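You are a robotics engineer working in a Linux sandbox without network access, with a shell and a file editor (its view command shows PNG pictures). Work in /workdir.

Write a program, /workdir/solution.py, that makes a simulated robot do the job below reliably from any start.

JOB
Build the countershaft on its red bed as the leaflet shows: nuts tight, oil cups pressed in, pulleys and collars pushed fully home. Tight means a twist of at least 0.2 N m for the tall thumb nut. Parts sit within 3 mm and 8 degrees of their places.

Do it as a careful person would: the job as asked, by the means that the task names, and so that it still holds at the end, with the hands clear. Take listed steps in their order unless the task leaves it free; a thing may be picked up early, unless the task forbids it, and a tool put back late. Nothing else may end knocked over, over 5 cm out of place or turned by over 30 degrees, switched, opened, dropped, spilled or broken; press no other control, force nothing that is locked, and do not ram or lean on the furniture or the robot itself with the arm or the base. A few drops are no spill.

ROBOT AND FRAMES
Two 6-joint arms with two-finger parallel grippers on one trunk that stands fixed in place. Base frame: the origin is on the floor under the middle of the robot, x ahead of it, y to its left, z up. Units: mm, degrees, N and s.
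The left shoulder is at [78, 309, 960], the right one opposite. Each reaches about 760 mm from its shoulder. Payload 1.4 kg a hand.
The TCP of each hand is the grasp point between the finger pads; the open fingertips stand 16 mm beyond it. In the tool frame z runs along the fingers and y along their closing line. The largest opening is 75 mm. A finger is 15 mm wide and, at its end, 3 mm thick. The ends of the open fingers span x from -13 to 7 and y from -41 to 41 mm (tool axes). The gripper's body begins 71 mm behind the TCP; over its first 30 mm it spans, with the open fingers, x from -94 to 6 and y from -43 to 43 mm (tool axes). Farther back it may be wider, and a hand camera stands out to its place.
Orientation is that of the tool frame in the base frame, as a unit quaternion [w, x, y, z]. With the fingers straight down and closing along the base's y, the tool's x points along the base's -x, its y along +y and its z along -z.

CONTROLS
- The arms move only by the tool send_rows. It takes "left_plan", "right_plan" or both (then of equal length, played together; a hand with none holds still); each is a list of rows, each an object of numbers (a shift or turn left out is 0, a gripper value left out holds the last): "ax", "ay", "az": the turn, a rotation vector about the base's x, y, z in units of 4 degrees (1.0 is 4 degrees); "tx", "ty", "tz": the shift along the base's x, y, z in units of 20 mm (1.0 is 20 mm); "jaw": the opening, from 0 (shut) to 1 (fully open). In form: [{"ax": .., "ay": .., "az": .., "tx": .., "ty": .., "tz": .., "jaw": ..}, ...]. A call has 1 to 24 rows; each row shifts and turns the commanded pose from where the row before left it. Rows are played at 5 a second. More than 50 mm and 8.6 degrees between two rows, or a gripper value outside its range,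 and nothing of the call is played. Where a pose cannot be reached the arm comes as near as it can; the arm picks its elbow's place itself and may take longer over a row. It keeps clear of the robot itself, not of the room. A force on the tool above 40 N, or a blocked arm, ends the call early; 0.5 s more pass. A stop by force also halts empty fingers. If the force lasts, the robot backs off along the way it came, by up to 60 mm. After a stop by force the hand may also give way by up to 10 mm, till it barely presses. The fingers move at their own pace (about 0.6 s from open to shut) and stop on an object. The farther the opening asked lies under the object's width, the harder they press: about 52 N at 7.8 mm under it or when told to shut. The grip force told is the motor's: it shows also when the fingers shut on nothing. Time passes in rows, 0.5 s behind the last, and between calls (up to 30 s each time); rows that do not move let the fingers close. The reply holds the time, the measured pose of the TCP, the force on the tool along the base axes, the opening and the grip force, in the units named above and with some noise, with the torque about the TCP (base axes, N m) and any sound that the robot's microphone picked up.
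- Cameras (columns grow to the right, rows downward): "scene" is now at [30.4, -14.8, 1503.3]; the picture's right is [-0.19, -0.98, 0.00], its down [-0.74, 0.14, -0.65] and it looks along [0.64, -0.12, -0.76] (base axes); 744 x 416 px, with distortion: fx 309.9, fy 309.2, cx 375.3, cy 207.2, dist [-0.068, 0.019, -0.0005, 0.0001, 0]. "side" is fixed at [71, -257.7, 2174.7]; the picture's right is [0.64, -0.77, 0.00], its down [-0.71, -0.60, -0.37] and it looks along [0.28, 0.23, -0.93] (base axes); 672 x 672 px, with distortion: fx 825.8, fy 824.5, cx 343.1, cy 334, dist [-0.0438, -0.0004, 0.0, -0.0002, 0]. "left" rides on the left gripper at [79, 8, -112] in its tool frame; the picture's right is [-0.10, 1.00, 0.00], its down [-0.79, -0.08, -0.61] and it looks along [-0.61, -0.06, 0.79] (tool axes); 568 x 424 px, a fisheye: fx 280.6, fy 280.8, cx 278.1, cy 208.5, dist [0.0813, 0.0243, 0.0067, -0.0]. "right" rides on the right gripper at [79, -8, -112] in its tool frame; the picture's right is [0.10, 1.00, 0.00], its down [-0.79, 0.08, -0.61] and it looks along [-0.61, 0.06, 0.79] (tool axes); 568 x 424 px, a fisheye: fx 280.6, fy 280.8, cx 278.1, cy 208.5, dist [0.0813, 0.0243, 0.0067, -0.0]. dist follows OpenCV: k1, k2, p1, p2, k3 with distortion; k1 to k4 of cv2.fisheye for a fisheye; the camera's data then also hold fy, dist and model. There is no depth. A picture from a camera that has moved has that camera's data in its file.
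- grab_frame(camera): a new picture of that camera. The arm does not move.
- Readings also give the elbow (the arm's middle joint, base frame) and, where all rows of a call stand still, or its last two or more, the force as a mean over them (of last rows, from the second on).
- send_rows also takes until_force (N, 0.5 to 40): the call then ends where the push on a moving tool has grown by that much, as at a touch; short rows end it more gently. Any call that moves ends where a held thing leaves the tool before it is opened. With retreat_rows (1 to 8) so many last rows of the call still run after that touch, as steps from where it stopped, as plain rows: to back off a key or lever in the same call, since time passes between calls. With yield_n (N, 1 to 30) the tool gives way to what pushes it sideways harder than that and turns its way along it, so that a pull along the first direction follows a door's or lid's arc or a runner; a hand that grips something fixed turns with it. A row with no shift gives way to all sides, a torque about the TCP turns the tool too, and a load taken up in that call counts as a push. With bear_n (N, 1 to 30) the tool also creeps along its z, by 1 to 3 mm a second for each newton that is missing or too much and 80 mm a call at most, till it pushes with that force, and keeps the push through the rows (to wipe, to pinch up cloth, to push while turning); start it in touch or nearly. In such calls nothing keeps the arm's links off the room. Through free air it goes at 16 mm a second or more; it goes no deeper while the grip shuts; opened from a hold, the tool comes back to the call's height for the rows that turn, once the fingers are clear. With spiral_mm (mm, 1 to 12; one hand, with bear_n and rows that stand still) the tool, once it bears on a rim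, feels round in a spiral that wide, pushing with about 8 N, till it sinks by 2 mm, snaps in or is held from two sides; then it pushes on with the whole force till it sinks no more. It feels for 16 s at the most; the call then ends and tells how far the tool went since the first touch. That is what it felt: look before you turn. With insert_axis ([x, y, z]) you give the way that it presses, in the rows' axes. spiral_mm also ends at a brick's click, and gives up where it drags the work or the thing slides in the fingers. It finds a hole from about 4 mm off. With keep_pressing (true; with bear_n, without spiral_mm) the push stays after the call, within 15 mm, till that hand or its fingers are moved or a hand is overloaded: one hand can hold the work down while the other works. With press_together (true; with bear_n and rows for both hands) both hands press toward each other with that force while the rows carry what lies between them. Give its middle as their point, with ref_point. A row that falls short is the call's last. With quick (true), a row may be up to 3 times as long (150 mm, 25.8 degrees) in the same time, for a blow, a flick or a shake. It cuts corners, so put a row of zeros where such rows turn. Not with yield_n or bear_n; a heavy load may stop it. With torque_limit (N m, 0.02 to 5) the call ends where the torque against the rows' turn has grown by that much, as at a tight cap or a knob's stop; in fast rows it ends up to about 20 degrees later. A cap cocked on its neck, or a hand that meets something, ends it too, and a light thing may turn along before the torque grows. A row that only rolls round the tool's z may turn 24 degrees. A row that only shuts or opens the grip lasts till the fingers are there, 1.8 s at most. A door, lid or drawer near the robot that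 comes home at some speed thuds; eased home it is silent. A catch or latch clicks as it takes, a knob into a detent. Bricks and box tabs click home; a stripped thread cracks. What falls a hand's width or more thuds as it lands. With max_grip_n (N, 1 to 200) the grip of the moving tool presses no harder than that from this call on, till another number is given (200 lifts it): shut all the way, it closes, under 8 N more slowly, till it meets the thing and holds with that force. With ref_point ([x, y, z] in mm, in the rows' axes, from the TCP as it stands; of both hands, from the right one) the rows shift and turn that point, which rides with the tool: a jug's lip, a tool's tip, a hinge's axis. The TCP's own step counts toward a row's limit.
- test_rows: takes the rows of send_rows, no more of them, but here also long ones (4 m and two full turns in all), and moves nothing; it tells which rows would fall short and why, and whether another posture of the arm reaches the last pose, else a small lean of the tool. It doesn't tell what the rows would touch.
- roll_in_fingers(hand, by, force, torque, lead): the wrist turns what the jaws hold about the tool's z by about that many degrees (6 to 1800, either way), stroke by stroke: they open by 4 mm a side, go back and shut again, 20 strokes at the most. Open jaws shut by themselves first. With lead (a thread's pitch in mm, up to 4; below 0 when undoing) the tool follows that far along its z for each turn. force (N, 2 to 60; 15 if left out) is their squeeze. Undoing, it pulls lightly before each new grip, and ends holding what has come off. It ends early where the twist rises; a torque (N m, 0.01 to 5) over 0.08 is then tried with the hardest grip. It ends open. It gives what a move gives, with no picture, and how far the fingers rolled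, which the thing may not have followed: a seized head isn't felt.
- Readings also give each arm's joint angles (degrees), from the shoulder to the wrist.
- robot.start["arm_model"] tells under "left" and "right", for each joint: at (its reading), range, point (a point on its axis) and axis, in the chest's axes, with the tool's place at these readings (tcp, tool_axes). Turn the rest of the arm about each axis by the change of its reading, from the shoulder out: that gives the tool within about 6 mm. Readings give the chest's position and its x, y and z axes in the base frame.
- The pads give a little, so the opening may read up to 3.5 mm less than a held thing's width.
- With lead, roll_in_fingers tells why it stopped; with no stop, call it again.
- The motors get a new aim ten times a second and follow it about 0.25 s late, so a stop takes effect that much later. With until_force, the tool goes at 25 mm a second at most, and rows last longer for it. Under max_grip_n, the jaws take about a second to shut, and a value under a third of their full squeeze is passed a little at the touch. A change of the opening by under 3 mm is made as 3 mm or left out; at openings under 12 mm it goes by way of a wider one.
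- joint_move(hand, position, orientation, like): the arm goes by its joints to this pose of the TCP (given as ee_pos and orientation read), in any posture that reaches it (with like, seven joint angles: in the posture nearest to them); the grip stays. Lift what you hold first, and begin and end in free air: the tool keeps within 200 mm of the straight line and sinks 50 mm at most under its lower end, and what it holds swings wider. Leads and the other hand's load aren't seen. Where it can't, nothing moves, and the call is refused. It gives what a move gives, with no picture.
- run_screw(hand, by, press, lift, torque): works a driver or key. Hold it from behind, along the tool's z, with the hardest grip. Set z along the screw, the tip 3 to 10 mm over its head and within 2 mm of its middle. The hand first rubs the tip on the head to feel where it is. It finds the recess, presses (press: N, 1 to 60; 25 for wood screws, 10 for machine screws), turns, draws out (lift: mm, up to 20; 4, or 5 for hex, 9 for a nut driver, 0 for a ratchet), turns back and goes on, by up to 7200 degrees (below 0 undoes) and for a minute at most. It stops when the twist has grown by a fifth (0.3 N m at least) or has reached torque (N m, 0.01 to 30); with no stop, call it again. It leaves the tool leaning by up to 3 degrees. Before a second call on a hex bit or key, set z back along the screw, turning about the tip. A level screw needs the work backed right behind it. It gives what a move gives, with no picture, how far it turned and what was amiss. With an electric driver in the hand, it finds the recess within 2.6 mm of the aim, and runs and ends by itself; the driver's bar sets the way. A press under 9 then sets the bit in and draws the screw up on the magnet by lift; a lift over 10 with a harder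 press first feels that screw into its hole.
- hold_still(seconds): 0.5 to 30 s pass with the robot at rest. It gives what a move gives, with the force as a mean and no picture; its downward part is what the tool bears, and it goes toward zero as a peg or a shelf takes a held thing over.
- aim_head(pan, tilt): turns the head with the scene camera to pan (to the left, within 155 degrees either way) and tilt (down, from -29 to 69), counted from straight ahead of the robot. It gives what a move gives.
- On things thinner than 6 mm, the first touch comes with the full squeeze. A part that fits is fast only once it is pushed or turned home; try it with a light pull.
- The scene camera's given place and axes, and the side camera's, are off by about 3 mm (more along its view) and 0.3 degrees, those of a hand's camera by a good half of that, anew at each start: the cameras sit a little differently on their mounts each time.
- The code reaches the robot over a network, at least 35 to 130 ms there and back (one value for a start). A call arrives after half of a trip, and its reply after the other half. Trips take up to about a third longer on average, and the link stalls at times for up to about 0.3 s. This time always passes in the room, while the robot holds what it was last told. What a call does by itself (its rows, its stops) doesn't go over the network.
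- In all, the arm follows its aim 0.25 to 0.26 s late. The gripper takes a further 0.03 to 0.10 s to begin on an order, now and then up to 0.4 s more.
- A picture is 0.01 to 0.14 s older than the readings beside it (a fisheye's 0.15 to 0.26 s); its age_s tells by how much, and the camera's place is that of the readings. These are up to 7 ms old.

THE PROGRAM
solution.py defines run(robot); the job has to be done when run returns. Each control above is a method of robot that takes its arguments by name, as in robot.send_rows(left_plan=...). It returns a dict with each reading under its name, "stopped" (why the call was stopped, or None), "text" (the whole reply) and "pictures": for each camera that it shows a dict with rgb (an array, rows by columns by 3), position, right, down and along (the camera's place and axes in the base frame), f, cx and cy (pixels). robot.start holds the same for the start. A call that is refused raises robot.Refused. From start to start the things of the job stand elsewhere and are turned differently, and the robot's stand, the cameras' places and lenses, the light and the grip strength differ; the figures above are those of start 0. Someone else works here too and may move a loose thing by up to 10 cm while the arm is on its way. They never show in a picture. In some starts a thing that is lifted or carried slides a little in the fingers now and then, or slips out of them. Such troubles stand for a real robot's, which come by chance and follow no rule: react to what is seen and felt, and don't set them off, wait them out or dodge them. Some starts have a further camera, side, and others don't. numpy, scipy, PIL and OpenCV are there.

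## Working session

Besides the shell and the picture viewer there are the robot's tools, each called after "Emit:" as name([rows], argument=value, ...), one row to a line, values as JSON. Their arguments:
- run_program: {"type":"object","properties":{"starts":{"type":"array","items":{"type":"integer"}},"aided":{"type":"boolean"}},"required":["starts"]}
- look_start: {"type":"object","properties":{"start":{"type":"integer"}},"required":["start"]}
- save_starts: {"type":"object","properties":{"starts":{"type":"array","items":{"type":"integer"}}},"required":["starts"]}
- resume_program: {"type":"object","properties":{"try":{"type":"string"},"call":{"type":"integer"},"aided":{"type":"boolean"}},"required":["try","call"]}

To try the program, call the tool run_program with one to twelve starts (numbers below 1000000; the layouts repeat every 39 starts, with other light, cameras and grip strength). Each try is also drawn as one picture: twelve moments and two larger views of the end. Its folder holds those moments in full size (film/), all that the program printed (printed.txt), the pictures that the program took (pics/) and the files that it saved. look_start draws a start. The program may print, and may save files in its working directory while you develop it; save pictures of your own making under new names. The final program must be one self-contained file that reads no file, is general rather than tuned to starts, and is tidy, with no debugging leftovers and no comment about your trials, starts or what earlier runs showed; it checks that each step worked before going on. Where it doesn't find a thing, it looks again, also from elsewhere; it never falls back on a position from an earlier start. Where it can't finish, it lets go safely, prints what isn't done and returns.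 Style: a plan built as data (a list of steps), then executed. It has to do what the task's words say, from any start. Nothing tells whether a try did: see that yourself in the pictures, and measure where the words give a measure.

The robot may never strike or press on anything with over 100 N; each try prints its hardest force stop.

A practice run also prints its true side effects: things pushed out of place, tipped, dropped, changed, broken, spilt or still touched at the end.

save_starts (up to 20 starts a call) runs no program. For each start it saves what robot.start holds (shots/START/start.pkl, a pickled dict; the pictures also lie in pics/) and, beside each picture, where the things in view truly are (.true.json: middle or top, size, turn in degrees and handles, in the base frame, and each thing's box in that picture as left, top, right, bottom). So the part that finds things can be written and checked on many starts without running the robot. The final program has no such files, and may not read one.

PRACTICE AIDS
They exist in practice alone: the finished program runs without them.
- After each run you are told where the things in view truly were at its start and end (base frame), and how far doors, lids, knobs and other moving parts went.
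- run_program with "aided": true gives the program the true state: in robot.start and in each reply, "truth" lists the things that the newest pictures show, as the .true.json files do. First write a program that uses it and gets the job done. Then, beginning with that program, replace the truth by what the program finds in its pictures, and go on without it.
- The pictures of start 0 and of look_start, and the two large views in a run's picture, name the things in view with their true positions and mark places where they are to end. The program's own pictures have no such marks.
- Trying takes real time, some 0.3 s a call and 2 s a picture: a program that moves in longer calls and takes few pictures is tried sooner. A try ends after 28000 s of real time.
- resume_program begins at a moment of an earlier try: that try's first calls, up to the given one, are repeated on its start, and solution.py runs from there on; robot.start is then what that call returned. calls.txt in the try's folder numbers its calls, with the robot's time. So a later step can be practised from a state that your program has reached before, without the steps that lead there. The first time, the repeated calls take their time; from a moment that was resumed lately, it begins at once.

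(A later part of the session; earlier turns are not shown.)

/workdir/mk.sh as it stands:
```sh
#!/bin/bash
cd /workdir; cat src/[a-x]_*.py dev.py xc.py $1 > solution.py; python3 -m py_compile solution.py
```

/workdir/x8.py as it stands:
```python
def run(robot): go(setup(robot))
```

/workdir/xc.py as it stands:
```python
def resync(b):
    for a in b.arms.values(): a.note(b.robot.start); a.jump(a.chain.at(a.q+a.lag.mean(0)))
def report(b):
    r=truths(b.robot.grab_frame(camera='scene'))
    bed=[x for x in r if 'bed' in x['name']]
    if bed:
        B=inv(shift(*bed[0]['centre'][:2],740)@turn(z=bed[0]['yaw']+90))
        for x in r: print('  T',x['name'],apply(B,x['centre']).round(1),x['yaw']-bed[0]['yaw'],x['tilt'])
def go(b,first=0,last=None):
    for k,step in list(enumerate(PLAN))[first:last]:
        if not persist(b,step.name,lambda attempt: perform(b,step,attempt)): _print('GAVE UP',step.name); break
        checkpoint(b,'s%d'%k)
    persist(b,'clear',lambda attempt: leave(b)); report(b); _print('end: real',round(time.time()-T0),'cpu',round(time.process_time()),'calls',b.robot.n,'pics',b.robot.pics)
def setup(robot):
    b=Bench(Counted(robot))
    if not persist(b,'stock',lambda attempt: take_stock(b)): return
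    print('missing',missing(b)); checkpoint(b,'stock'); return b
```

```bash
cd /workdir && cat src/i_steps.py src/j_plan.py
```

```text
# ---------------------------------------------------------------- the ways to put a part in its place

PITCH, FIRST_TURN = 1.25, 36
FIRM = .15  # N m: a twist read above this is the nut's, not the arm's friction


class Seat:
    """The place of a step's part. It follows the part that it is on."""

    def __init__(self, bench, step):
        self.base, self.step = bench.placed[step.base], step

    def at(self, out=0.):
        return self.base.T @ pose(out * self.step.out) @ self.step.at

    @property
    def way(self):
        return -self.base.T[:3, :3] @ self.step.out

    def offset(self, T):
        """How far out of the seat a pose is, and its shift across the way in."""
        miss = T[:3, 3] - self.at()[:3, 3]
        return -miss @ self.way, miss - (miss @ self.way) * self.way

    def moves(self):
        """Where else the hand has to bring the part, from where it lets go of it."""
        end = self.at(self.step.rest)
        return [T @ inv(end) for T in (self.at(self.step.rim + 20), end @ turn(z=-FIRST_TURN * (self.step.kind == 'nut')))]


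def gauge(bench, seat, expected=0.):
    """Looks at a part that was put on its seat, and tells how far out of it it stands."""
    thing, arm, point = bench.placed[seat.step.name], bench.busy, seat.at(expected)[:3, 3]
    close = arm and norm(arm.tool[:3, 3] - point) < 75 and arm.opening > 15
    picture = bench.look(arm) if close else survey(bench, point, 160, 25)
    guesses = [Thing(thing.kind, seat.at(out) @ turn(y=lean)) for out in (expected, *np.arange(0, seat.step.rim + 2))
               for lean in (0, -8, 8, -16, 16)[:5 if thing.kind == 'shell' else 1]]
    for guess in guesses:
        guess.loosen((.4, .8, .6, 1, 2, 1), guess.T)
    blockers = bench.blockers(picture, thing)
    there, other = refine(guesses[0], [(picture, blockers)]), seek(picture, guesses, np.zeros((1, 6)), blockers)[0]
    best = other if other.match > there.match + .03 else there
    print('  gauge', thing.kind, round(there.match, 2), round(other.match, 2), untwist(inv(seat.at()) @ best.T))  #D
    if best.match < .4:
        bench.lose(thing)
        raise Trouble(f'the {thing.kind} is not in its place')
    thing.T = best.T
    thing.loosen(.1)
    return seat.offset(thing.T)[0]


def lay(bench, arm, seat):
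    """Lowers a shell, the shaft or a cap into its seat. An upper shell comes down clear of the shaft's shoulder."""
    outward = np.sign(seat.step.at[1, 3]) * seat.base.T[:3, 1] * (seat.step.at[2, 2] < 0)
    peck(bench, arm, seat, 1.5 * outward)
    if outward.any():
        arm.send([arm.eased] * 3)
        nudge(arm, seat.at()[:3, 3], -outward)
    out = seat.offset(arm.carried)[0]
    if out > 2:
        arm.move(shift(z=-out) @ arm.tool, pace=6, free=False)
    arm.press(-6 * UP, arm.carried[:3, 3], start=arm.eased)
    print('  laid', untwist(inv(seat.at()) @ arm.carried))  #D
    let_go(bench, arm)
    withdraw(arm)


def check_seated(bench, seat):
    thing = bench.placed[seat.step.name]
    gauge(bench, seat)
    miss = gap(seat.at(), thing.T)
    if norm(miss[:3]) > 2.2 or norm(miss[3:]) > 9:
        bench.unseat(thing)
        raise Trouble(f'the {thing.kind} is not seated')


def swing(arm, centre, hold, first, last, opening=None):
    """Takes the hand round the upright axis of a pose, from one angle to another."""
    angles = np.linspace(first, last, 2 + int(abs(first - last) / 7.6))
    arm.send(arm.lead(arm.trace(centre @ turn(z=a) @ hold for a in angles)), [opening])


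def start_thread(bench, arm, seat):
    """Sets a nut on its stud and gives it a first turn."""
    peck(bench, arm, seat)
    arm.load, end = -4., seat.at(seat.step.rest)
    arm.move(*(end @ turn(z=-a) @ inv(arm.grip) for a in np.linspace(0, FIRST_TURN, 5)[1:]), pace=45, free=False)
    let_go(bench, arm)
    bench.placed[seat.step.name].T = seat.at(seat.step.rest - .3)
    withdraw(arm)


def widest_sweep(bench, seat):
    """The hand and the hold on a nut's head that can swing farthest round it, and the ends of that swing."""
    angles, sweeps = np.arange(-120, 121, 6), []
    for arm, tilt in itertools.product(bench.arms.values(), range(20, 63, 3)):
        hold = pinch((3, 0, 19.5), aim(tilt))
        scores = rate(bench, arm, seat.at() @ about('z', angles) @ hold, 36, 1.5, [shift(z=30)], bench.placed[seat.step.name])
        runs, count = ndimage.label(scores > -2.5)
        for run in range(1, count + 1):
            low, high = angles[runs == run][[0, -1]]
            middle, half = (low + high) / 2, min((high - low) / 2, 60)
            if half >= 12:
                sweeps.append((2 * half - tilt + 25 * (arm is bench.busy), arm, hold, middle + half, middle - half))
    if not sweeps:
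        raise Trouble('there is no room to turn the nut')
    return max(sweeps, key=lambda sweep: sweep[0])[1:]


def tighten(bench, seat):
    """Turns a nut down stroke by stroke, and on until it resists so that it slips in the hardest grip."""
    nut, rest = bench.placed[seat.step.name], seat.step.rest
    arm, hold, first, last = widest_sweep(bench, seat)
    print('  sweep', arm.hand, np.degrees(np.arccos(-hold[2, 2])).round(), first, last)  #D
    out, lead, firm = seat.offset(nut.T)[0], PITCH * (first - last) / 360, 0
    travel(bench, arm, seat.at(out) @ turn(z=first) @ hold @ shift(z=-25), 36)
    out = gauge(bench, seat, out)
    if out > rest + 2.5:
        bench.unseat(nut)
        raise Trouble('the nut is not on its stud')
    arm.move(seat.at(out) @ turn(z=first) @ hold, pace=12, free=False)
    for _ in range(12 + int(2 / lead)):
        strokes = int(min(out - .3, 2) / lead)
        for _ in range(strokes):
            arm.load = -2. * (out > rest - 1.5)
            swing(arm, seat.at(out), hold, first, last, 0)
            out, arm.load = out - lead, 0.
            swing(arm, seat.at(out), hold, last, first, 36)
        if strokes < 1:
            for a, b in itertools.pairwise(np.linspace(first, last, 2 + int((first - last) / 25))):
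                if firm < 4:
                    swing(arm, seat.at(out), hold, a, b, 0)
                    firm, end = firm + (arm.reply[arm.hand + '_torque'][2] > FIRM), b
                    print('   twist', arm.reply[arm.hand + '_torque'], arm.reply[arm.hand + '_finger_force'])  #D
            if firm == 4:
                break
            swing(arm, seat.at(out), hold, end, first, 36)
            out = max(out - lead, 0)
        nut.T = seat.at(out)
        out = gauge(bench, seat, out)
    arm.jaws(36)
    withdraw(arm)
    if gauge(bench, seat) > 1 or firm < 4:
        raise Trouble('the nut is not tight')


def pokes(kind):
    """The opening, and poses in a part's frame with their costs, that put the fingertips on its outer face."""
    radius, face, top = SHAPES[kind].corners.max(0)
    if kind == 'oil cup':
        return 0, [(tilt / 10, shift(z=top) @ aim(tilt, yaw) @ shift(-6.5, 0, -TIP)) for tilt, yaw in grid(range(10, 61, 5), range(-60, 61, 15))]
    leans = [(lean, 180, 6.5) for lean in (10, 20, 30, 40)] + [(lean, 0, -6.5) for lean in (50, 60)]
    return min(radius + 7.5, 30), [(abs(round_) / 20 + (lean == 10), shift(y=face) @ turn(y=round_) @ aim(lean, -90, roll) @ shift(-edge, 0, -TIP))
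                                   for round_ in range(-90, 91, 10) for lean, roll, edge in leans]


def push(bench, seat, out, force):
    """Pushes a part home with the fingertips."""
    thing, way, arms = bench.placed[seat.step.name], seat.way, list(bench.arms.values())
    opening, options = pokes(thing.kind)
    costs, poses = map(np.array, zip(*options))
    scores = np.array([rate(bench, arm, seat.at() @ poses, opening, 1, [pose(-(out + 10) * way)], thing) - costs for arm in arms])
    if scores.max() == NEVER:
        raise Trouble(f'no hand can push the {thing.kind}')
    arm, poke = arms[scores.max(1).argmax()], poses[scores.max(0).argmax()]
    print('  push', arm.hand, scores.max().round(1), (seat.at() @ poke)[:3, :3].T.ravel(), out)  #D
    travel(bench, arm, seat.at(out + 10) @ poke @ shift(z=-30), opening)
    bench.look(arm)
    arm.move(seat.at(out + 10) @ poke, pace=12, free=False)
    arm.reach(seat.at(out + 4) @ poke, (0, 0, TIP), upright=1.5)
    arm.move(seat.at() @ poke, pace=8, free=False)
    arm.press(force * way, apply(arm.tool, (0, 0, TIP)))
    print('  pushed', untwist(inv(seat.at()) @ arm.tool @ inv(poke)), arm.reply[arm.hand + '_force'])  #D
    arm.send([(arm.order + arm.q) / 2, arm.q])
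    thing.T, clear = seat.at(), pose(-8 * way) @ arm.tool
    arm.move(clear, clear @ shift(z=-30), pace=12, free=False)
    survey(bench, thing.middle, 160, 25, arm=arm)


def set_cup(bench, arm, seat):
    """Sets an oil cup in its hole and presses till it snaps in."""
    peck(bench, arm, seat)
    start, snaps = arm.eased, bench.snaps
    for force in (10, 15, 20, 25, 29):
        if bench.snaps == snaps:
            arm.press(-force * UP, arm.carried[:3, 3], (.85, 1, 1, 1), start)
            print('  press', force, untwist(inv(seat.at()) @ arm.carried), arm.reply[arm.hand + '_force'])  #D
    arm.send([(arm.order + arm.q) / 2, arm.q])
    arm.held.snapped = bench.snaps > snaps
    let_go(bench, arm)
    withdraw(arm)


def check_cup(bench, seat):
    """Presses on the cup's lid unless it was heard to snap in and is seen to be down."""
    cup, out = bench.placed[seat.step.name], gauge(bench, seat)
    for force in (25, 30):
        if out > 1.5 or not cup.snapped:
            snaps = bench.snaps
            push(bench, seat, max(out, 0), force)
            cup.snapped, out = cup.snapped or bench.snaps > snaps, gauge(bench, seat)
    if out > 1.5:
        raise Trouble('the oil cup is not pressed in')


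def slide_on(bench, arm, seat):
    """Threads a ring on the shaft and slides it in as far as the fingers have room."""
    peck(bench, arm, seat)
    points, berth = hand_points(arm.opening + 7)
    poses = np.array([seat.at(out) @ inv(arm.grip) for out in np.arange(seat.offset(arm.carried)[0], -1, -.5)])
    count = np.cumprod(((bench.distance(apply(poses, points)) - berth).min(1) > 1) & (arm.body.ease(poses) > NEVER)).sum()
    if count > 2:
        arm.move(poses[count - 1], pace=8, free=False)
    let_go(bench, arm, 7)
    withdraw(arm)


def push_home(bench, seat):
    """Pushes a ring till it is seen to be home. The shaft gives way by its end play."""
    out = gauge(bench, seat, seat.offset(bench.placed[seat.step.name].T)[0])
    for force in (10, 16, 22):
        seat.base.loosen((.1, 1, .1, .05, 0, .05), seat.base.T)
        push(bench, seat, max(out, 0), force)
        out = gauge(bench, seat)
        seat.base.loosen(.1)
        if out < 1.2:
            return
    raise Trouble(f'the {seat.step.kind} is not home')


# ---------------------------------------------------------------- the plan

# A part's seat is the pose `at` in the frame of its base. It comes in from the side `out`, meets the seat's rim
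# at `rim`, and the hand has to bring it as near as `rest`. `put` does that; `finish` does the rest and checks it.
Step = collections.namedtuple('Step', 'name kind base at out rim rest put finish')
STACKS = {'left': ('spacer', 'vee pulley', 'collar'), 'right': ('flanged pulley', 'collar')}
TRIES = 8


def bearing_steps(name, kind, rim, axes=LEVEL):
    return [Step(f'{side} {name}', kind, 'bed', shift(0, s * PEDESTAL, AXIS) @ axes, UP, rim, 0, lay, check_seated)
            for side, s in SIDES.items()]


def nut_step(side, row, x):
    at = shift(x, SIDES[side] * PEDESTAL, AXIS + EAR)
    return Step(f'{side} {row} nut', 'nut', 'bed', at, UP, STUD_TOP - AXIS - EAR, 7.4, start_thread, tighten)


def cup_step(side):
    return Step(f'{side} oil cup', 'oil cup', f'{side} cap', shift(z=CAP_TOP - 7.5), UP, 7.5, 0, set_cup, check_cup)


def ring_step(side, kind):
    widths = [round(np.ptp(SHAPES[k].corners[:, 1]) + .3) for k in STACKS[side][:STACKS[side].index(kind) + 1]]
    at = turn(z=90 - 90 * SIDES[side]) @ shift(y=SHOULDER + sum(widths) - widths[-1] / 2)
    rim = SHAFT_END - SHOULDER - sum(widths[:-1])
    return Step(f'{side} {kind}', kind, 'shaft', at, at[:3, 1], rim, rim - 8, slide_on, push_home)


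PLAN = [
    *bearing_steps('lower shell', 'shell', 10.2),
    Step('shaft', 'shaft', 'bed', shift(z=AXIS - .6), UP, 7, 0, lay, check_seated),
    *bearing_steps('upper shell', 'shell', 6.3, turn(y=180)),
    *bearing_steps('cap', 'cap', STUD_TOP - AXIS),
    *(nut_step(side, row, x) for side in SIDES for row, x in (('rear', STUD), ('front', -STUD))),
    *(cup_step(side) for side in SIDES),
    ring_step('left', 'spacer'),
    ring_step('left', 'vee pulley'),
    ring_step('right', 'flanged pulley'),
    ring_step('left', 'collar'),
    ring_step('right', 'collar'),
]


def perform(bench, step, whim):
    seat = Seat(bench, step)
    for _ in range(4):
        if step.name not in bench.placed:
            if bench.doubtful is not None or not any(t.kind == step.kind for t in bench.loose()):
                search(bench)
            route = choose_route(bench, seat, whim)
            print('==', step.name, route.arm.hand, 'score %.1f' % route.score, route.thing.middle, 'z', (route.start @ route.hold.T)[:3, 2], (seat.at() @ route.hold.T)[:3, 2], 'stop', None if route.stop is None else route.stop[:3, 3], 'c', bench.robot.n, 't', bench.robot.clock)  #D
            take(bench, route)
            if route.stop is None:
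                step.put(bench, route.arm, seat)
            else:
                set_down(bench, route.arm, route.stop)
    if step.name not in bench.placed:
        raise Trouble(f'the {step.kind} does not come to lie so that it can be fitted')
    step.finish(bench, seat)


def clear_hand(bench):
    """Gets the hand that is at work empty and clear. A part on its way goes back, or else to a free spot."""
    arm = bench.busy
    if arm.held and arm.emptied:
        arm.held.T = arm.carried
        bench.lose(arm.held)
        arm.held = None
    if arm.held is None:
        arm.load = 0.
        arm.jaws(arm.opening + 10)
    elif arm.held in bench.placed.values():
        let_go(bench, arm)
    else:
        lying = standing(arm.held.kind, pose(axes=arm.carried[:3, :3]))
        places = np.array([arm.source] + [shift(*point) @ lying for point, _ in free_spots(bench, arm.held)])
        scores = rate(bench, arm, places @ inv(arm.grip), arm.opening + 10, 0)
        return set_down(bench, arm, places[np.argmax(scores > NEVER)])
    withdraw(arm)


def persist(bench, name, action):
    """Does an action, and after a trouble clears the hand, checks the furniture and tries anew."""
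    for attempt in range(TRIES):
        try:
            if attempt and bench.busy:
                clear_hand(bench)
            if attempt:
                follow_furniture(bench)
            action(attempt)
            return True
        except (Trouble, bench.robot.Refused) as trouble:
            print(f'{name}: {trouble}')
            dev_trouble(bench, name, trouble)  #D
    return False


def leave(bench):
    if bench.busy and (bench.busy.held or bench.busy.opening < OPEN / 2):
        clear_hand(bench)
    park(bench)


def run(robot):
    bench, todo = Bench(robot), list(PLAN)
    if persist(bench, 'taking stock', lambda attempt: take_stock(bench)):
        while todo and persist(bench, todo[0].name, lambda attempt: perform(bench, todo[0], attempt)):
            todo.pop(0)
    persist(bench, 'clearing the hands', lambda attempt: leave(bench))
    print('Not done: ' + ', '.join(step.name for step in todo) if todo else 'The countershaft is built.')
```

```bash
cd /workdir && ./mk.sh x8.py && wc -l solution.py
```

```text
1934 solution.py
```

Emit:
run_program(starts=[1,2,22,25], aided=true)

```text
start 1: the program ran to its end; ended at 1357 s after 703 calls; force stops 0; side effects: none; picture: runs/030_start1/film.png
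truly, at the start (base frame, mm): countershaft bed middle [637.0, 26.0, 786.0], turned -69.0 degrees; bearing shell middle [465.0, 212.0, 765.0], turned -90.0 degrees; bearing shell middle [530.0, 212.0, 761.0], turned -90.0 degrees; bearing cap middle [615.0, 212.0, 765.0], turned -90.0 degrees; bearing shell middle [465.0, -152.0, 765.0], turned -90.0 degrees; bearing shell middle [530.0, -152.0, 761.0], turned -90.0 degrees; bearing cap middle [615.0, -152.0, 765.0], turned -90.0 degrees; stepped countershaft middle [488.0, 32.0, 774.0], turned -97.0 degrees; brass spacer ring middle [465.0, 348.0, 765.0], turned -90.0 degrees; vee pulley middle [551.0, 348.0, 781.0], turned -90.0 degrees; black stop collar middle [636.0, 348.0, 767.0], turned -90.0 degrees; flanged belt pulley middle [499.0, -288.0, 779.0], turned -90.0 degrees; black stop collar middle [600.0, -288.0, 767.0], turned -90.0 degrees; tall thumb nut middle [465.0, 280.0, 766.0], turned -90.0 degrees; tall thumb nut middle [530.0, 280.0, 766.0], turned -90.0 degrees; oil cup middle [615.0, 280.0, 769.0], turned -90.0 degrees
truly, at the end (base frame, mm): countershaft bed middle [637.0, 26.0, 786.0], turned -69.0 degrees; bearing shell middle [618.0, 77.0, 797.0], turned -69.0 degrees; bearing shell middle [616.0, 76.0, 814.0], turned -69.0 degrees; bearing cap middle [617.0, 76.0, 819.0], turned -69.0 degrees; bearing shell middle [658.0, -25.0, 797.0], turned -69.0 degrees; bearing shell middle [655.0, -26.0, 814.0], turned -69.0 degrees; bearing cap middle [657.0, -26.0, 819.0], turned -69.0 degrees; stepped countershaft middle [637.0, 26.0, 805.0], turned -69.0 degrees; brass spacer ring middle [464.0, 348.0, 765.0], turned -90.0 degrees; vee pulley middle [549.0, 348.0, 781.0], turned -90.0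 degrees; black stop collar middle [634.0, 348.0, 767.0], turned -90.0 degrees; flanged belt pulley middle [501.0, -288.0, 779.0], turned -90.0 degrees; black stop collar middle [600.0, -288.0, 767.0], turned -90.0 degrees; tall thumb nut middle [645.0, 88.0, 832.0], turned -105.0 degrees; tall thumb nut middle [589.0, 66.0, 832.0], turned -104.0 degrees; oil cup middle [588.0, 277.0, 760.0], turned -93.0 degrees
TROUBLE left rear nut c 314 look 70 stopped in row 4 (left hand): the held thing left the tool; the commanded pose is now the 
TROUBLE left oil cup c 662 look 125 the oil cup has shifted too far in the fingers
TROUBLE left oil cup c 682 look 127 the left arm cannot reach [583. 285. 982.]
TROUBLE left oil cup c 684 look 127 the left arm cannot reach [ 569.  286. 1003.]
TROUBLE left oil cup c 686 look 127 the left arm cannot reach [ 553.  286. 1022.]
TROUBLE left oil cup c 688 look 127 the left arm cannot reach [ 539.  286. 1038.]
TROUBLE left oil cup c 690 look 127 the left arm cannot reach [ 524.  287. 1049.]
TROUBLE left oil cup c 692 look 127 the left arm cannot reach [ 509.  287. 1061.]
TROUBLE left oil cup c 694 look 127 the left arm cannot reach [ 496.  287. 1067.]
GAVE UP left oil cup
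TROUBLE clear c 694 look 127 the left arm cannot reach [ 496.  287. 1067.]
TROUBLE clear c 696 look 127 the left arm cannot reach [ 482.  287. 1079.]
TROUBLE clear c 697 look 127 the left arm cannot reach [ 481.  286. 1077.]
TROUBLE clear c 698 look 127 the left arm cannot reach [ 481.  287. 1077.]
TROUBLE clear c 699 look 127 the left arm cannot reach [ 481.  287. 1077.]
TROUBLE clear c 700 look 127 the left arm cannot reach [ 481.  287. 1077.]
TROUBLE clear c 701 look 127 the left arm cannot reach [ 481.  287. 1077.]
TROUBLE clear c 702 look 127 the left arm cannot reach [ 481.  287. 1077.]
end: real 3294 cpu 64 calls 703 pics 127

start 2: the program ran to its end; ended at 1700 s after 907 calls; force stops 0; side effects: none; picture: runs/030_start2/film.png
truly, at the start (base frame, mm): countershaft bed middle [620.0, 20.0, 786.0], turned -84.0 degrees; bearing shell middle [465.0, 212.0, 765.0], turned -90.0 degrees; bearing shell middle [530.0, 212.0, 761.0], turned -90.0 degrees; bearing cap middle [615.0, 212.0, 765.0], turned -90.0 degrees; bearing shell middle [465.0, -152.0, 765.0], turned -90.0 degrees; bearing shell middle [530.0, -152.0, 761.0], turned -90.0 degrees; bearing cap middle [615.0, -152.0, 765.0], turned -90.0 degrees; stepped countershaft middle [492.0, 29.0, 774.0], turned -79.0 degrees; brass spacer ring middle [465.0, 348.0, 765.0], turned -90.0 degrees; vee pulley middle [551.0, 348.0, 781.0], turned -90.0 degrees; black stop collar middle [636.0, 348.0, 767.0], turned -90.0 degrees; flanged belt pulley middle [499.0, -288.0, 779.0], turned -90.0 degrees; black stop collar middle [600.0, -288.0, 767.0], turned -90.0 degrees; tall thumb nut middle [465.0, 280.0, 766.0], turned -90.0 degrees; tall thumb nut middle [530.0, 280.0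, 766.0], turned -90.0 degrees; oil cup middle [615.0, 280.0, 769.0], turned -90.0 degrees
truly, at the end (base frame, mm): countershaft bed middle [619.0, 20.0, 786.0], turned -84.0 degrees; bearing shell middle [615.0, 74.0, 797.0], turned -84.0 degrees; bearing shell middle [613.0, 74.0, 814.0], turned -84.0 degrees; bearing cap middle [614.0, 74.0, 819.0], turned -84.0 degrees; bearing shell middle [626.0, -35.0, 797.0], turned -84.0 degrees; bearing shell middle [623.0, -36.0, 814.0], turned -84.0 degrees; bearing cap middle [624.0, -36.0, 819.0], turned -84.0 degrees; stepped countershaft middle [620.0, 19.0, 805.0], turned -84.0 degrees; brass spacer ring middle [464.0, 336.0, 760.0], turned 90.0 degrees; vee pulley middle [549.0, 348.0, 781.0], turned -90.0 degrees; black stop collar middle [634.0, 348.0, 767.0], turned -90.0 degrees; flanged belt pulley middle [499.0, -288.0, 779.0], turned -90.0 degrees; black stop collar middle [600.0, -288.0, 767.0], turned -90.0 degrees; tall thumb nut middle [584.0, 72.0, 832.0], turned -103.0 degrees; tall thumb nut middle [644.0, 77.0, 832.0], turned -104.0 degrees; oil cup middle [614.0, 74.0, 841.0], turned -92.0 degrees
TROUBLE right lower shell c 76 look 22 the shell is not seated
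TROUBLE right lower shell c 108 look 29 the shell is not seated
TROUBLE left upper shell c 220 look 51 the shell is not seated
TROUBLE left spacer c 832 look 176 the fingers missed the spacer
TROUBLE left spacer c 874 look 187 the spacer has shifted too far in the fingers
TROUBLE left spacer c 893 look 189 no hand can take the spacer to its place
TROUBLE left spacer c 898 look 189 no hand can take the spacer to its place
TROUBLE left spacer c 900 look 189 no hand can take the spacer to its place
TROUBLE left spacer c 902 look 189 no hand can take the spacer to its place
TROUBLE left spacer c 904 look 189 no hand can take the spacer to its place
TROUBLE left spacer c 906 look 189 no hand can take the spacer to its place
GAVE UP left spacer
end: real 3915 cpu 109 calls 907 pics 189

start 22: the program ran to its end; ended at 1408 s after 709 calls; force stops 0; side effects: cs spacer is still touched; cs nut10 is still touched; picture: runs/030_start22/film.png
truly, at the start (base frame, mm): countershaft bed middle [634.0, 41.0, 786.0], turned -109.0 degrees; bearing shell middle [469.0, 208.0, 765.0], turned -89.0 degrees; bearing shell middle [534.0, 209.0, 761.0], turned -89.0 degrees; bearing cap middle [619.0, 211.0, 765.0], turned -89.0 degrees; bearing shell middle [469.0, -151.0, 765.0], turned -90.0 degrees; bearing shell middle [534.0, -151.0, 761.0], turned -90.0 degrees; bearing cap middle [619.0, -151.0, 765.0], turned -90.0 degrees; stepped countershaft middle [480.0, 30.0, 774.0], turned -90.0 degrees; brass spacer ring middle [466.0, 344.0, 765.0], turned -89.0 degrees; vee pulley middle [552.0, 346.0, 781.0], turned -89.0 degrees; black stop collar middle [637.0, 347.0, 767.0], turned -89.0 degrees; flanged belt pulley middle [504.0, -287.0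, 779.0], turned -90.0 degrees; black stop collar middle [605.0, -287.0, 767.0], turned -90.0 degrees; tall thumb nut middle [468.0, 276.0, 766.0], turned -89.0 degrees; tall thumb nut middle [533.0, 277.0, 766.0], turned -89.0 degrees; oil cup middle [618.0, 279.0, 769.0], turned -89.0 degrees
truly, at the end (base frame, mm): countershaft bed middle [634.0, 41.0, 786.0], turned -109.0 degrees; bearing shell middle [650.0, 93.0, 797.0], turned -109.0 degrees; bearing shell middle [653.0, 92.0, 814.0], turned -109.0 degrees; bearing cap middle [652.0, 92.0, 819.0], turned -109.0 degrees; bearing shell middle [616.0, -12.0, 797.0], turned -109.0 degrees; bearing shell middle [615.0, -12.0, 814.0], turned -109.0 degrees; bearing cap middle [615.0, -12.0, 819.0], turned -109.0 degrees; stepped countershaft middle [633.0, 39.0, 805.0], turned -109.0 degrees; brass spacer ring middle [673.0, 160.0, 806.0], turned -109.0 degrees; vee pulley middle [551.0, 346.0, 781.0], turned -89.0 degrees; black stop collar middle [636.0, 347.0, 767.0], turned -89.0 degrees; flanged belt pulley middle [504.0, -287.0, 779.0], turned -90.0 degrees; black stop collar middle [605.0, -287.0, 767.0], turned -90.0 degrees; tall thumb nut middle [587.0, -2.0, 832.0], turned -113.0 degrees; tall thumb nut middle [680.0, 83.0, 832.0], turned -111.0 degrees; oil cup middle [652.0, 92.0, 841.0], turned -94.0 degrees
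TROUBLE left spacer c 708 look 148 the left arm cannot reach [185. 262. 774.]
TROUBLE left spacer c 708 look 148 the left arm cannot reach [  25.  273. 1004.]
TROUBLE left spacer c 708 look 148 the left arm cannot reach [  25.  273. 1004.]
TROUBLE left spacer c 708 look 148 the left arm cannot reach [  25.  273. 1004.]
TROUBLE left spacer c 708 look 148 the left arm cannot reach [  25.  273. 1004.]
TROUBLE left spacer c 708 look 148 the left arm cannot reach [  25.  273. 1004.]
TROUBLE left spacer c 708 look 148 the left arm cannot reach [  25.  273. 1004.]
TROUBLE left spacer c 708 look 148 the left arm cannot reach [  25.  273. 1004.]
GAVE UP left spacer
TROUBLE clear c 708 look 148 the left arm cannot reach [  25.  273. 1004.]
TROUBLE clear c 708 look 148 the left arm cannot reach [  25.  273. 1004.]
TROUBLE clear c 708 look 148 the left arm cannot reach [  25.  273. 1004.]
TROUBLE clear c 708 look 148 the left arm cannot reach [  25.  273. 1004.]
TROUBLE clear c 708 look 148 the left arm cannot reach [  25.  273. 1004.]
TROUBLE clear c 708 look 148 the left arm cannot reach [  25.  273. 1004.]
TROUBLE clear c 708 look 148 the left arm cannot reach [  25.  273. 1004.]
TROUBLE clear c 708 look 148 the left arm cannot reach [  25.  273. 1004.]
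end: real 3331 cpu 83 calls 709 pics 148

start 25: the program ran to its end; ended at 269 s after 137 calls; force stops 0; side effects: none; picture: runs/030_start25/film.png
truly, at the start (base frame, mm): countershaft bed middle [630.0, 35.0, 786.0], turned -61.0 degrees; bearing shell middle [465.0, 212.0, 765.0], turned -90.0 degrees; bearing shell middle [530.0, 212.0, 761.0], turned -90.0 degrees; bearing cap middle [615.0, 212.0, 765.0], turned -90.0 degrees; bearing shell middle [468.0, -156.0, 765.0], turned -90.0 degrees; bearing shell middle [533.0, -157.0, 761.0], turned -90.0 degrees; bearing cap middle [618.0, -157.0, 765.0], turned -90.0 degrees; stepped countershaft middle [476.0, 24.0, 774.0], turned -80.0 degrees; brass spacer ring middle [465.0, 348.0, 765.0], turned -90.0 degrees; vee pulley middle [551.0, 348.0, 781.0], turned -90.0 degrees; black stop collar middle [636.0, 348.0, 767.0], turned -90.0 degrees; flanged belt pulley middle [501.0, -292.0, 779.0], turned -90.0 degrees; black stop collar middle [603.0, -293.0, 767.0], turned -90.0 degrees; tall thumb nut middle [465.0, 280.0, 766.0], turned -90.0 degrees; tall thumb nut middle [530.0, 280.0, 766.0], turned -90.0 degrees; oil cup middle [615.0, 280.0, 769.0], turned -90.0 degrees
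truly, at the end (base frame, mm): countershaft bed middle [630.0, 35.0, 786.0], turned -61.0 degrees; bearing shell middle [603.0, 84.0, 797.0], turned -61.0 degrees; bearing shell middle [528.0, 242.0, 761.0], turned -97.0 degrees; bearing cap middle [615.0, 212.0, 765.0], turned -90.0 degrees; bearing shell middle [470.0, -155.0, 765.0], turned -90.0 degrees; bearing shell middle [533.0, -157.0, 761.0], turned -90.0 degrees; bearing cap middle [618.0, -157.0, 765.0], turned -90.0 degrees; stepped countershaft middle [476.0, 24.0, 774.0], turned -80.0 degrees; brass spacer ring middle [465.0, 348.0, 765.0], turned -90.0 degrees; vee pulley middle [551.0, 348.0, 781.0], turned -90.0 degrees; black stop collar middle [636.0, 348.0, 767.0], turned -90.0 degrees; flanged belt pulley middle [502.0, -292.0, 779.0], turned -90.0 degrees; black stop collar middle [603.0, -293.0, 767.0], turned -91.0 degrees; tall thumb nut middle [465.0, 280.0, 766.0], turned -90.0 degrees; tall thumb nut middle [530.0, 280.0, 766.0], turned -90.0 degrees; oil cup middle [615.0, 280.0, 769.0], turned -90.0 degrees
TROUBLE right lower shell c 75 look 20 the bench does not look as it did
TROUBLE right lower shell c 121 look 36 no hand can take the shell to its place
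TROUBLE right lower shell c 126 look 36 no hand can take the shell to its place
TROUBLE right lower shell c 128 look 36 no hand can take the shell to its place
TROUBLE right lower shell c 130 look 36 no hand can take the shell to its place
TROUBLE right lower shell c 132 look 36 no hand can take the shell to its place
TROUBLE right lower shell c 134 look 36 no hand can take the shell to its place
TROUBLE right lower shell c 136 look 36 no hand can take the shell to its place
GAVE UP right lower shell
end: real 399 cpu 96 calls 137 pics 36
```

```bash
cd /workdir && ls runs | tail -5 && cut -c1-230 runs/030_start25/log.txt
```

```text
029_start7
030_start1
030_start2
030_start22
030_start25
    cand bed 1.66 [633.3  37.1 786. ] [ 0. -0.  1.] 0 taken
    cand tray 1.64 [ 572.8 -225.2  745.8] [ 0. -0.  1.] 0 taken
    cand tray 1.61 [574.2 283.  745.8] [0. 0. 1.] 0 taken
    cand rest 1.29 [477.   25.2 753.3] [-0. -0.  1.] 0 taken
  look 1 c6 l m0.77 d [ 3.8  2.7 -1.1  2.2  0.6 -0.9] p 1.0
  look 2 c8 l m0.76 d [-0.9  0.2 -0.1  0.1 -0.2 -0.1] p 1.0
  look 3 c10 l m0.76 d [ 0.9  0.1 -0.   0.1 -0.4  0.1] p -1.0
  look 4 c12 l m0.72 d [-0.8 -0.1 -0.2 -0.2  0.2 -0.1] p -1.0
  look 5 c15 r m0.81 d [ 2.1  6.8  4.1  1.1 -3.8  1.8] p 1.0
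  look 6 c17 r m0.76 d [-0.5  1.7  2.2  0.1 -0.1  0.1] p 1.0
  look 7 c19 r m0.83 d [ 1.4 -0.3  1.1 -0.  -0.3 -0.3] p -1.0
  look 8 c21 r m0.83 d [-2.1  0.6  0.8 -0.1  0.1  0.2] p -0.9
    cand cap 1.74 [ 620.9 -155.8  764.5] [ 0. -0.  1.] 0 taken
    cand cap 1.72 [618.9 213.4 764.5] [0. 0. 1.] 0 taken
    cand flanged pulley 1.6 [ 502.7 -290.1  778.5] [0. 0. 1.] 0 taken
    cand shell 1.56 [533.6 214.6 760.3] [ 0. -0. -1.] 0 taken
    cand shaft 1.56 [478.5  25.8 773.9] [-0. -0.  1.] 0 taken
    cand shell 1.54 [ 535.  -154.5  760.3] [-0. -0. -1.] 0 taken
    cand nut 1.53 [ 469.1 -221.6  766. ] [-0.  0.  1.] 0 taken
    cand shell 1.53 [468.6 214.9 764.7] [ 0. -0.  1.] 0 taken
    cand nut 1.47 [ 534.4 -222.6  766.1] [ 0. -0.  1.] 0 taken
    cand collar 1.46 [ 603.8 -291.9  767. ] [0. 0. 1.] 0 taken
    cand shell 1.46 [ 470.  -153.5  764.7] [ 0. -0.  1.] 0 taken
    cand nut 1.46 [534.3 282.5 766.1] [ 0. -0.  1.] 0 taken
    cand oil cup 1.32 [ 619.2 -224.   768.8] [-0. -0.  1.] 0 taken
    cand oil cup 1.31 [619.  281.6 768.8] [-0. -0.  1.] 0 taken
    cand vee pulley 1.3 [555.2 352.3 780.6] [-0. -0.  1.] 0 taken
    cand collar 1.29 [639.8 349.6 767. ] [-0. -0.  1.] 0 taken
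    cand spacer 1.24 [469.  351.2 764.8] [ 0. -0.  1.] 0 taken
    cand flanged pulley 1.1 [656.4  98.9 858.9] [-0.  0.  1.] 0 
missing Counter({'nut': 1})
CHECKPOINT stock call 21 clock 30.8 real 62
== left lower shell left score -6.3 [468.88 215.02 764.65] z [ 0.67 -0.01 -0.74] [ 0.58  0.33 -0.74] stop None c 21 t 30.8
  look 9 c25 l m0.68 d [-0.1 -0.9  0.6 -0.2 -0.   0.1] p -1.0
  found 0.56 [ 1.  -0.2  0.1  0.  -0.  -0.3] 0.55 [ 1.3 -0.2  0.1  0.  -0.  -0.3]
  look 10 c27 l m0.70 d [ 0.2  0.3  0.1 -0.   0.1 -0. ] p -1.0
  take shell False [-3.3  0.8 -2.6  0.   0.2 -0.3] c 37
  look 11 c39 l m0.70 d [ 0.3  1.2 -0.1 -0.   0.   0.2] p -0.3
  opening 34.7 59.9 off [4.6 2.1 0.2 0.2 0.4 0.2]
    grip 0.61 0.62 [-0.3 -0.1  0.2  0.   0.3 -0. ]
    held 0.61 [ 0.  -0.2  0.1 -0.   0.1  0. ] true-est [-2.9 -0.9  0. ] 0
  look 12 c41 l m0.70 d [-0.5 -1.5 -0.2  0.   0.  -0.1] p 0.3
    grip 0.58 0.6 [-3.6  0.1  0.7 -0.   1.2 -0. ]
    held 0.58 [-0.1 -0.1 -0.2  0.1  0.7  0.1] true-est [-2.6 -1.3  0.3] 0
  look 13 c45 l m0.70 d [ 0.5 -0.  -0.4  0.1 -0.1 -0. ] p 1.0
    grip 0.6 0.64 [-1.2  0.1  0.3 -0.  -0.2 -0. ]
    held 0.60 [-0.1 -0.   0.   0.1 -0.2  0. ] true-est [-2.6 -1.   0.1] 1
  air 0.2 [-0.73  0.27 -0.  ] [0. 0. 0.]
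  look 14 c49 l m0.70 d [ 0.3  0.   0.1 -0.1  0.   0. ] p 1.0
    held 0.61 [-0.1  0.1  0.1  0.  -0.1 -0. ] true-est [-1.7 -0.8  0.8] 0
  peck 0 -6.3 [ 0.24  0.63 -0.  ] part [ 0.24  0.63  3.93  0.13 -0.48  0.28]
  laid [ 1.35  0.23 -1.13 -0.62 -0.52  0.31]
  look 15 c54 l m0.70 d [ 0.4 -0.2  0.  -0.  -0.2 -0. ] p 1.0
  gauge shell 0.65 0.67 [-0.02 -0.04 -0.08  0.26 -1.21  0.04]
CHECKPOINT s0 call 54 clock 88.5 real 146
== right lower shell right score -8.9 [ 470.15 -153.69  764.65] z [ 0.74 -0.01 -0.67] [ 0.65  0.36 -0.67] stop None c 54 t 88.5
  look 16 c59 r m0.71 d [ 3.   1.  -1.7  0.3 -0.1  0.3] p 1.0
  found 0.67 [ 0.2 -0.1  0.   0.   0.1 -0.2] 0.67 [ 0.6 -0.  -0.   0.   0.1  0.1]
  look 17 c61 r m0.69 d [ 0.1 -0.4  0.3 -0.1  0.   0.1] p -1.0
  take shell True [-0.7 -0.4 -0.7 -0.1  0.   0.1] c 67
  look 18 c69 r m0.67 d [ 0.2 -0.2  0.  -0.1 -0.  -0. ] p 1.0
  opening 34.7 59.6 off [ 1.2 -0.2 -0.1  0.1  0.   0. ]
    grip 0.69 0.69 [-2.6  0.   0.5 -0.   1.5 -0. ]
    held 0.69 [-0.1  0.1  0.  -0.1  0.1 -0. ] true-est [-0.3 -0.2  0.1] 0
  look 19 c71 r m0.71 d [-0.2 -0.2  0.1  0.   0.1 -0.1] p 1.0
    grip 0.7 0.73 [ 0.8  0.  -1.2  0.   4.3 -0. ]
    held 0.70 [-0.   0.   0.1 -0.1 -0.2 -0.1] true-est [ 0.5 -0.6 -0.1] 0
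    fit False 0.26 [-1.2  0.9 -1.5  0.6 -1.4 -0.3]
  look 20 c75 r m0.00 d [0. 0. 0. 0. 0. 0.] p 1.0
right lower shell: the bench does not look as it did
CHECKPOINT t75 call 75 clock 117.7 real 187
  look 21 c79 r m0.71 d [-0.2  0.3 -0.3 -0.   0.   0. ] p -1.0
    cand bed 1.6 [633.1  37.1 786. ] [ 0. -0.  1.] 0 taken
    cand tray 1.64 [ 572.8 -225.3  745.8] [ 0. -0.  1.] 0 taken
    cand tray 1.63 [574.1 283.1 745.8] [0. 0. 1.] 0 taken
    cand rest 1.31 [477.   25.6 753.3] [-0. -0.  1.] 0 taken
  furniture bed [ 0.9 -0.   0.   0.   0.  -0. ]
  furniture tray [-1.3 -2.1  0.   0.   0.  -0.1]
  furniture tray [0.5 1.5 0.  0.  0.  0.1]
  furniture rest [-1.7 -0.5 -0.  -0.   0.   0.2]
  look 22 c92 r m0.78 d [-0.6  0.3  0.1  0.2 -0.3 -0.1] p 1.0
  look 23 c94 r m0.77 d [ 0.4  0.1  0.3 -0.1  0.  -0. ] p 1.0
  look 24 c96 r m0.77 d [-0.4  0.6 -0.2  0.1 -0.2  0.1] p -1.0
  gone shell [ 473.08 -152.6   766.63] 0.8092634055136517
  look 25 c98 r m0.77 d [-0.2 -0.9 -0.8 -0.2  0.1 -0. ] p 1.0
    cand shell 1.43 [ 472.3 -152.5  765.3] [0.25 0.   0.97] 0.07 taken
    cand shell 1.43 [ 472.3 -152.5  765.3] [0.25 0.   0.97] 0.07 
    cand shell 1.42 [ 472.3 -152.5  765.2] [ 0.25 -0.    0.97] 0.07 
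    cand shell 1.42 [ 472.4 -152.5  765.2] [ 0.25 -0.    0.97] 0.07 
    cand shell 1.41 [ 472.3 -152.5  765.2] [ 0.25 -0.    0.97] 0.07 
  look 26 c100 r m0.79 d [-0.2 -0.1  0.  -0.1  0.1 -0. ] p -1.0
  look 27 c102 r m0.82 d [ 0.5 -0.1 -0.7  0.1  0.1 -0. ] p -1.0
  look 28 c104 r m0.84 d [ 3.2 -0.7  1.1 -0.  -0.2 -0.1] p 1.0
  look 29 c106 r m0.78 d [-0.5 -0.6 -1.1 -0.1  0.3 -0. ] p -1.0
  look 30 c108 r m0.77 d [-2.5  1.   0.5 -0.2 -0.   0.1] p -1.0
  look 31 c110 r m0.81 d [ 0.6  1.1 -1.9  0.3 -0.3  0.1] p -0.7
  look 32 c112 r m0.83 d [ 0.1 -1.9 -0.8 -0.3  0.2 -0.5] p 1.0
  look 33 c114 r m0.79 d [-0.6  0.9  0.1  0.3 -0.1  0.3] p -1.0
  look 34 c116 r m0.76 d [-0.2 -0.4  0.7 -0.  -0.1 -0.2] p 1.0
  look 35 c119 l m0.74 d [ 0.8 -0.1  0.7  0.  -0.2 -0. ] p 1.0
  gone shell [533.83 214.66 760.25] 0.41322141837282245
  look 36 c121 l m0.76 d [-2.3 -0.5 -0.7 -0.1  0.3 -0. ] p -1.0
    cand nut 1.54 [469.  282.9 766. ] [ 0. -0.  1.] 0 taken
    cand nut 1.53 [469.2 282.9 766. ] [ 0. -0.  1.] 0 
    cand nut 1.47 [468.8 282.7 766.3] [ 0. -0.  1.] 0.07 
    cand nut 1.46 [468.8 282.7 766.4] [ 0.   -0.01  1.  ] 0.07 
    cand shell 1.45 [531.9 244.6 760.2] [-0. -0. -1.] 0 taken
    cand shell 1.45 [531.9 244.6 760.2] [-0. -0. -1.] 0 
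    cand nut 0.94 [484.4 294.1 762.6] [-0.    0.96  0.29] 0 
    cand shell 0.88 [512.4 244.4 760.5] [-0.39  0.15  0.91] 0.07 
    cand nut 0.87 [487.5 294.  761.9] [-0.    0.9   0.44] 0.07 
    cand nut 0.87 [488.4 289.2 762.6] [0.   0.96 0.29] 0 
    cand nut 0.85 [489.2 295.6 763.8] [0. 1. 0.] 0 
    cand nut 0.84 [488.7 293.5 763. ] [-0.08  0.93  0.35] 0.07 
    cand nut 0.84 [490.2 293.9 763.8] [-0.  1. -0.] 0 
    cand nut 0.81 [484.4 304.2 762.6] [-0.    0.96  0.29] 0 
    cand nut 0.81 [481.  304.6 765.2] [-0.06  0.97  0.22] 0.07 
    cand nut 0.76 [485.4 292.7 766. ] [ 0.  0. -1.] 0 
right lower shell: no hand can take the shell to its place
CHECKPOINT t121 call 121 clock 203.8 real 312
    cand bed 1.59 [633.2  37.1 786. ] [ 0. -0.  1.] 0 taken
    cand tray 1.65 [ 572.8 -225.2  745.8] [ 0. -0.  1.] 0 taken
    cand tray 1.61 [574.4 283.2 745.8] [0. 0. 1.] 0 taken
    cand rest 1.3 [476.9  25.6 753.3] [-0. -0.  1.] 0 taken
  furniture bed [ 0.7  0.2 -0.   0.   0.   0.1]
  furniture tray [-1.1 -2.2  0.   0.   0.  -0.1]
  furniture tray [ 0.9  1.4  0.  -0.   0.  -0. ]
  furniture rest [-1.1 -0.5 -0.   0.   0.  -0.2]
right lower shell: no hand can take the shell to its place
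CHECKPOINT t126 call 126 clock 220.5 real 331
    cand bed 1.6 [633.2  37.1 786. ] [ 0. -0.  1.] 0 taken
    cand tray 1.64 [ 572.8 -225.1  745.8] [ 0. -0.  1.] 0 taken
    cand tray 1.62 [574.  283.1 745.8] [0. 0. 1.] 0 taken
    cand rest 1.3 [477.   25.3 753.3] [-0. -0.  1.] 0 taken
  furniture bed [ 0.8  0.2 -0.   0.   0.   0. ]
  furniture tray [-1.2 -2.1  0.   0.   0.  -0.1]
  furniture tray [ 0.5  1.3  0.  -0.  -0.  -0. ]
  furniture rest [-1.  -0.8 -0.   0.   0.  -0.2]
right lower shell: no hand can take the shell to its place
CHECKPOINT t128 call 128 clock 228.9 real 345
    cand bed 1.6 [633.3  37.1 786. ] [ 0. -0.  1.] 0 taken
    cand tray 1.65 [ 572.8 -225.3  745.8] [ 0. -0.  1.] 0 taken
    cand tray 1.61 [574.3 283.1 745.8] [0. 0. 1.] 0 taken
    cand rest 1.32 [477.   25.4 753.3] [-0. -0.  1.] 0 taken
  furniture bed [ 0.9  0.3 -0.   0.   0.   0. ]
  furniture tray [-1.2 -2.3  0.   0.   0.  -0.1]
  furniture tray [ 0.8  1.3  0.  -0.  -0.  -0. ]
  furniture rest [-1.  -0.7 -0.   0.   0.  -0.2]
right lower shell: no hand can take the shell to its place
CHECKPOINT t130 call 130 clock 237.1 real 357
    cand bed 1.6 [633.3  37.  786. ] [ 0. -0.  1.] 0 taken
    cand tray 1.64 [ 573.  -225.2  745.8] [ 0. -0.  1.] 0 taken
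    cand tray 1.61 [574.2 283.2 745.8] [0. 0. 1.] 0 taken
    cand rest 1.3 [477.1  25.1 753.3] [-0. -0.  1.] 0 taken
  furniture bed [ 0.8  0.2 -0.   0.   0.   0. ]
  furniture tray [-1.  -2.2  0.   0.   0.  -0.1]
  furniture tray [ 0.8  1.3  0.  -0.   0.  -0. ]
  furniture rest [-0.9 -1.1 -0.   0.   0.  -0.2]
right lower shell: no hand can take the shell to its place
CHECKPOINT t132 call 132 clock 245.5 real 369
    cand bed 1.6 [633.2  37.2 786. ] [ 0. -0.  1.] 0 taken
    cand tray 1.65 [ 572.8 -225.2  745.8] [ 0. -0.  1.] 0 taken
    cand tray 1.62 [574.1 283.3 745.8] [0. 0. 1.] 0 taken
    cand rest 1.3 [477.   25.1 753.3] [-0. -0.  1.] 0 taken
  furniture bed [ 0.8  0.3 -0.   0.   0.   0.1]
  furniture tray [-1.1 -2.2  0.   0.   0.  -0.1]
  furniture tray [ 0.6  1.4  0.  -0.   0.   0. ]
  furniture rest [-1.  -1.  -0.   0.   0.  -0.2]
right lower shell: no hand can take the shell to its place
CHECKPOINT t134 call 134 clock 253.7 real 381
    cand bed 1.6 [633.3  37.1 786. ] [ 0. -0.  1.] 0 taken
    cand tray 1.64 [ 572.9 -225.2  745.8] [ 0. -0.  1.] 0 taken
    cand tray 1.61 [574.2 283.2 745.8] [0. 0. 1.] 0 taken
    cand rest 1.3 [477.   25.2 753.3] [-0. -0.  1.] 0 taken
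  furniture bed [ 0.9  0.2 -0.   0.   0.   0. ]
  furniture tray [-1.1 -2.2  0.   0.   0.  -0.1]
  furniture tray [ 0.7  1.4  0.  -0.  -0.  -0.1]
  furniture rest [-1.  -0.9 -0.   0.   0.  -0.2]
right lower shell: no hand can take the shell to its place
CHECKPOINT t136 call 136 clock 262.1 real 394
  T countershaft bed [ 0.  0. 46.] 0.0 0
  T bearing shell [ 0.1 55.9 57. ] 0.0 2
  T bearing shell [ 11.1 230.5  21. ] -36.0 180
  T bearing cap [ 72.7 162.1  25. ] -29.0 0
  T bearing shell [-232.1  -88.6   25. ] -29.0 14
  T bearing shell [-177.9 -120.9   21. ] -29.0 180
  T bearing cap [-103.6 -162.1   25. ] -29.0 0
  T stepped countershaft [-140.   65.   34.] -19.0 0
  T brass spacer ring [  7.4 353.7  25. ] -29.0 2
  T vee pulley [ 82.7 312.1  41. ] -29.0 1
  T black stop collar [157.  270.8  27. ] -29.0 2
  T flanged belt pulley [-270.5 -223.9   39. ] -29.0 1
  T black stop collar [-182.6 -273.8   27. ] -30.0 2
  T tall thumb nut [-25.5 294.3  26. ] -29.0 0
  T tall thumb nut [ 31.3 262.8  26. ] -29.0 0
  T oil cup [105.7 221.6  29. ] -29.0 0
```

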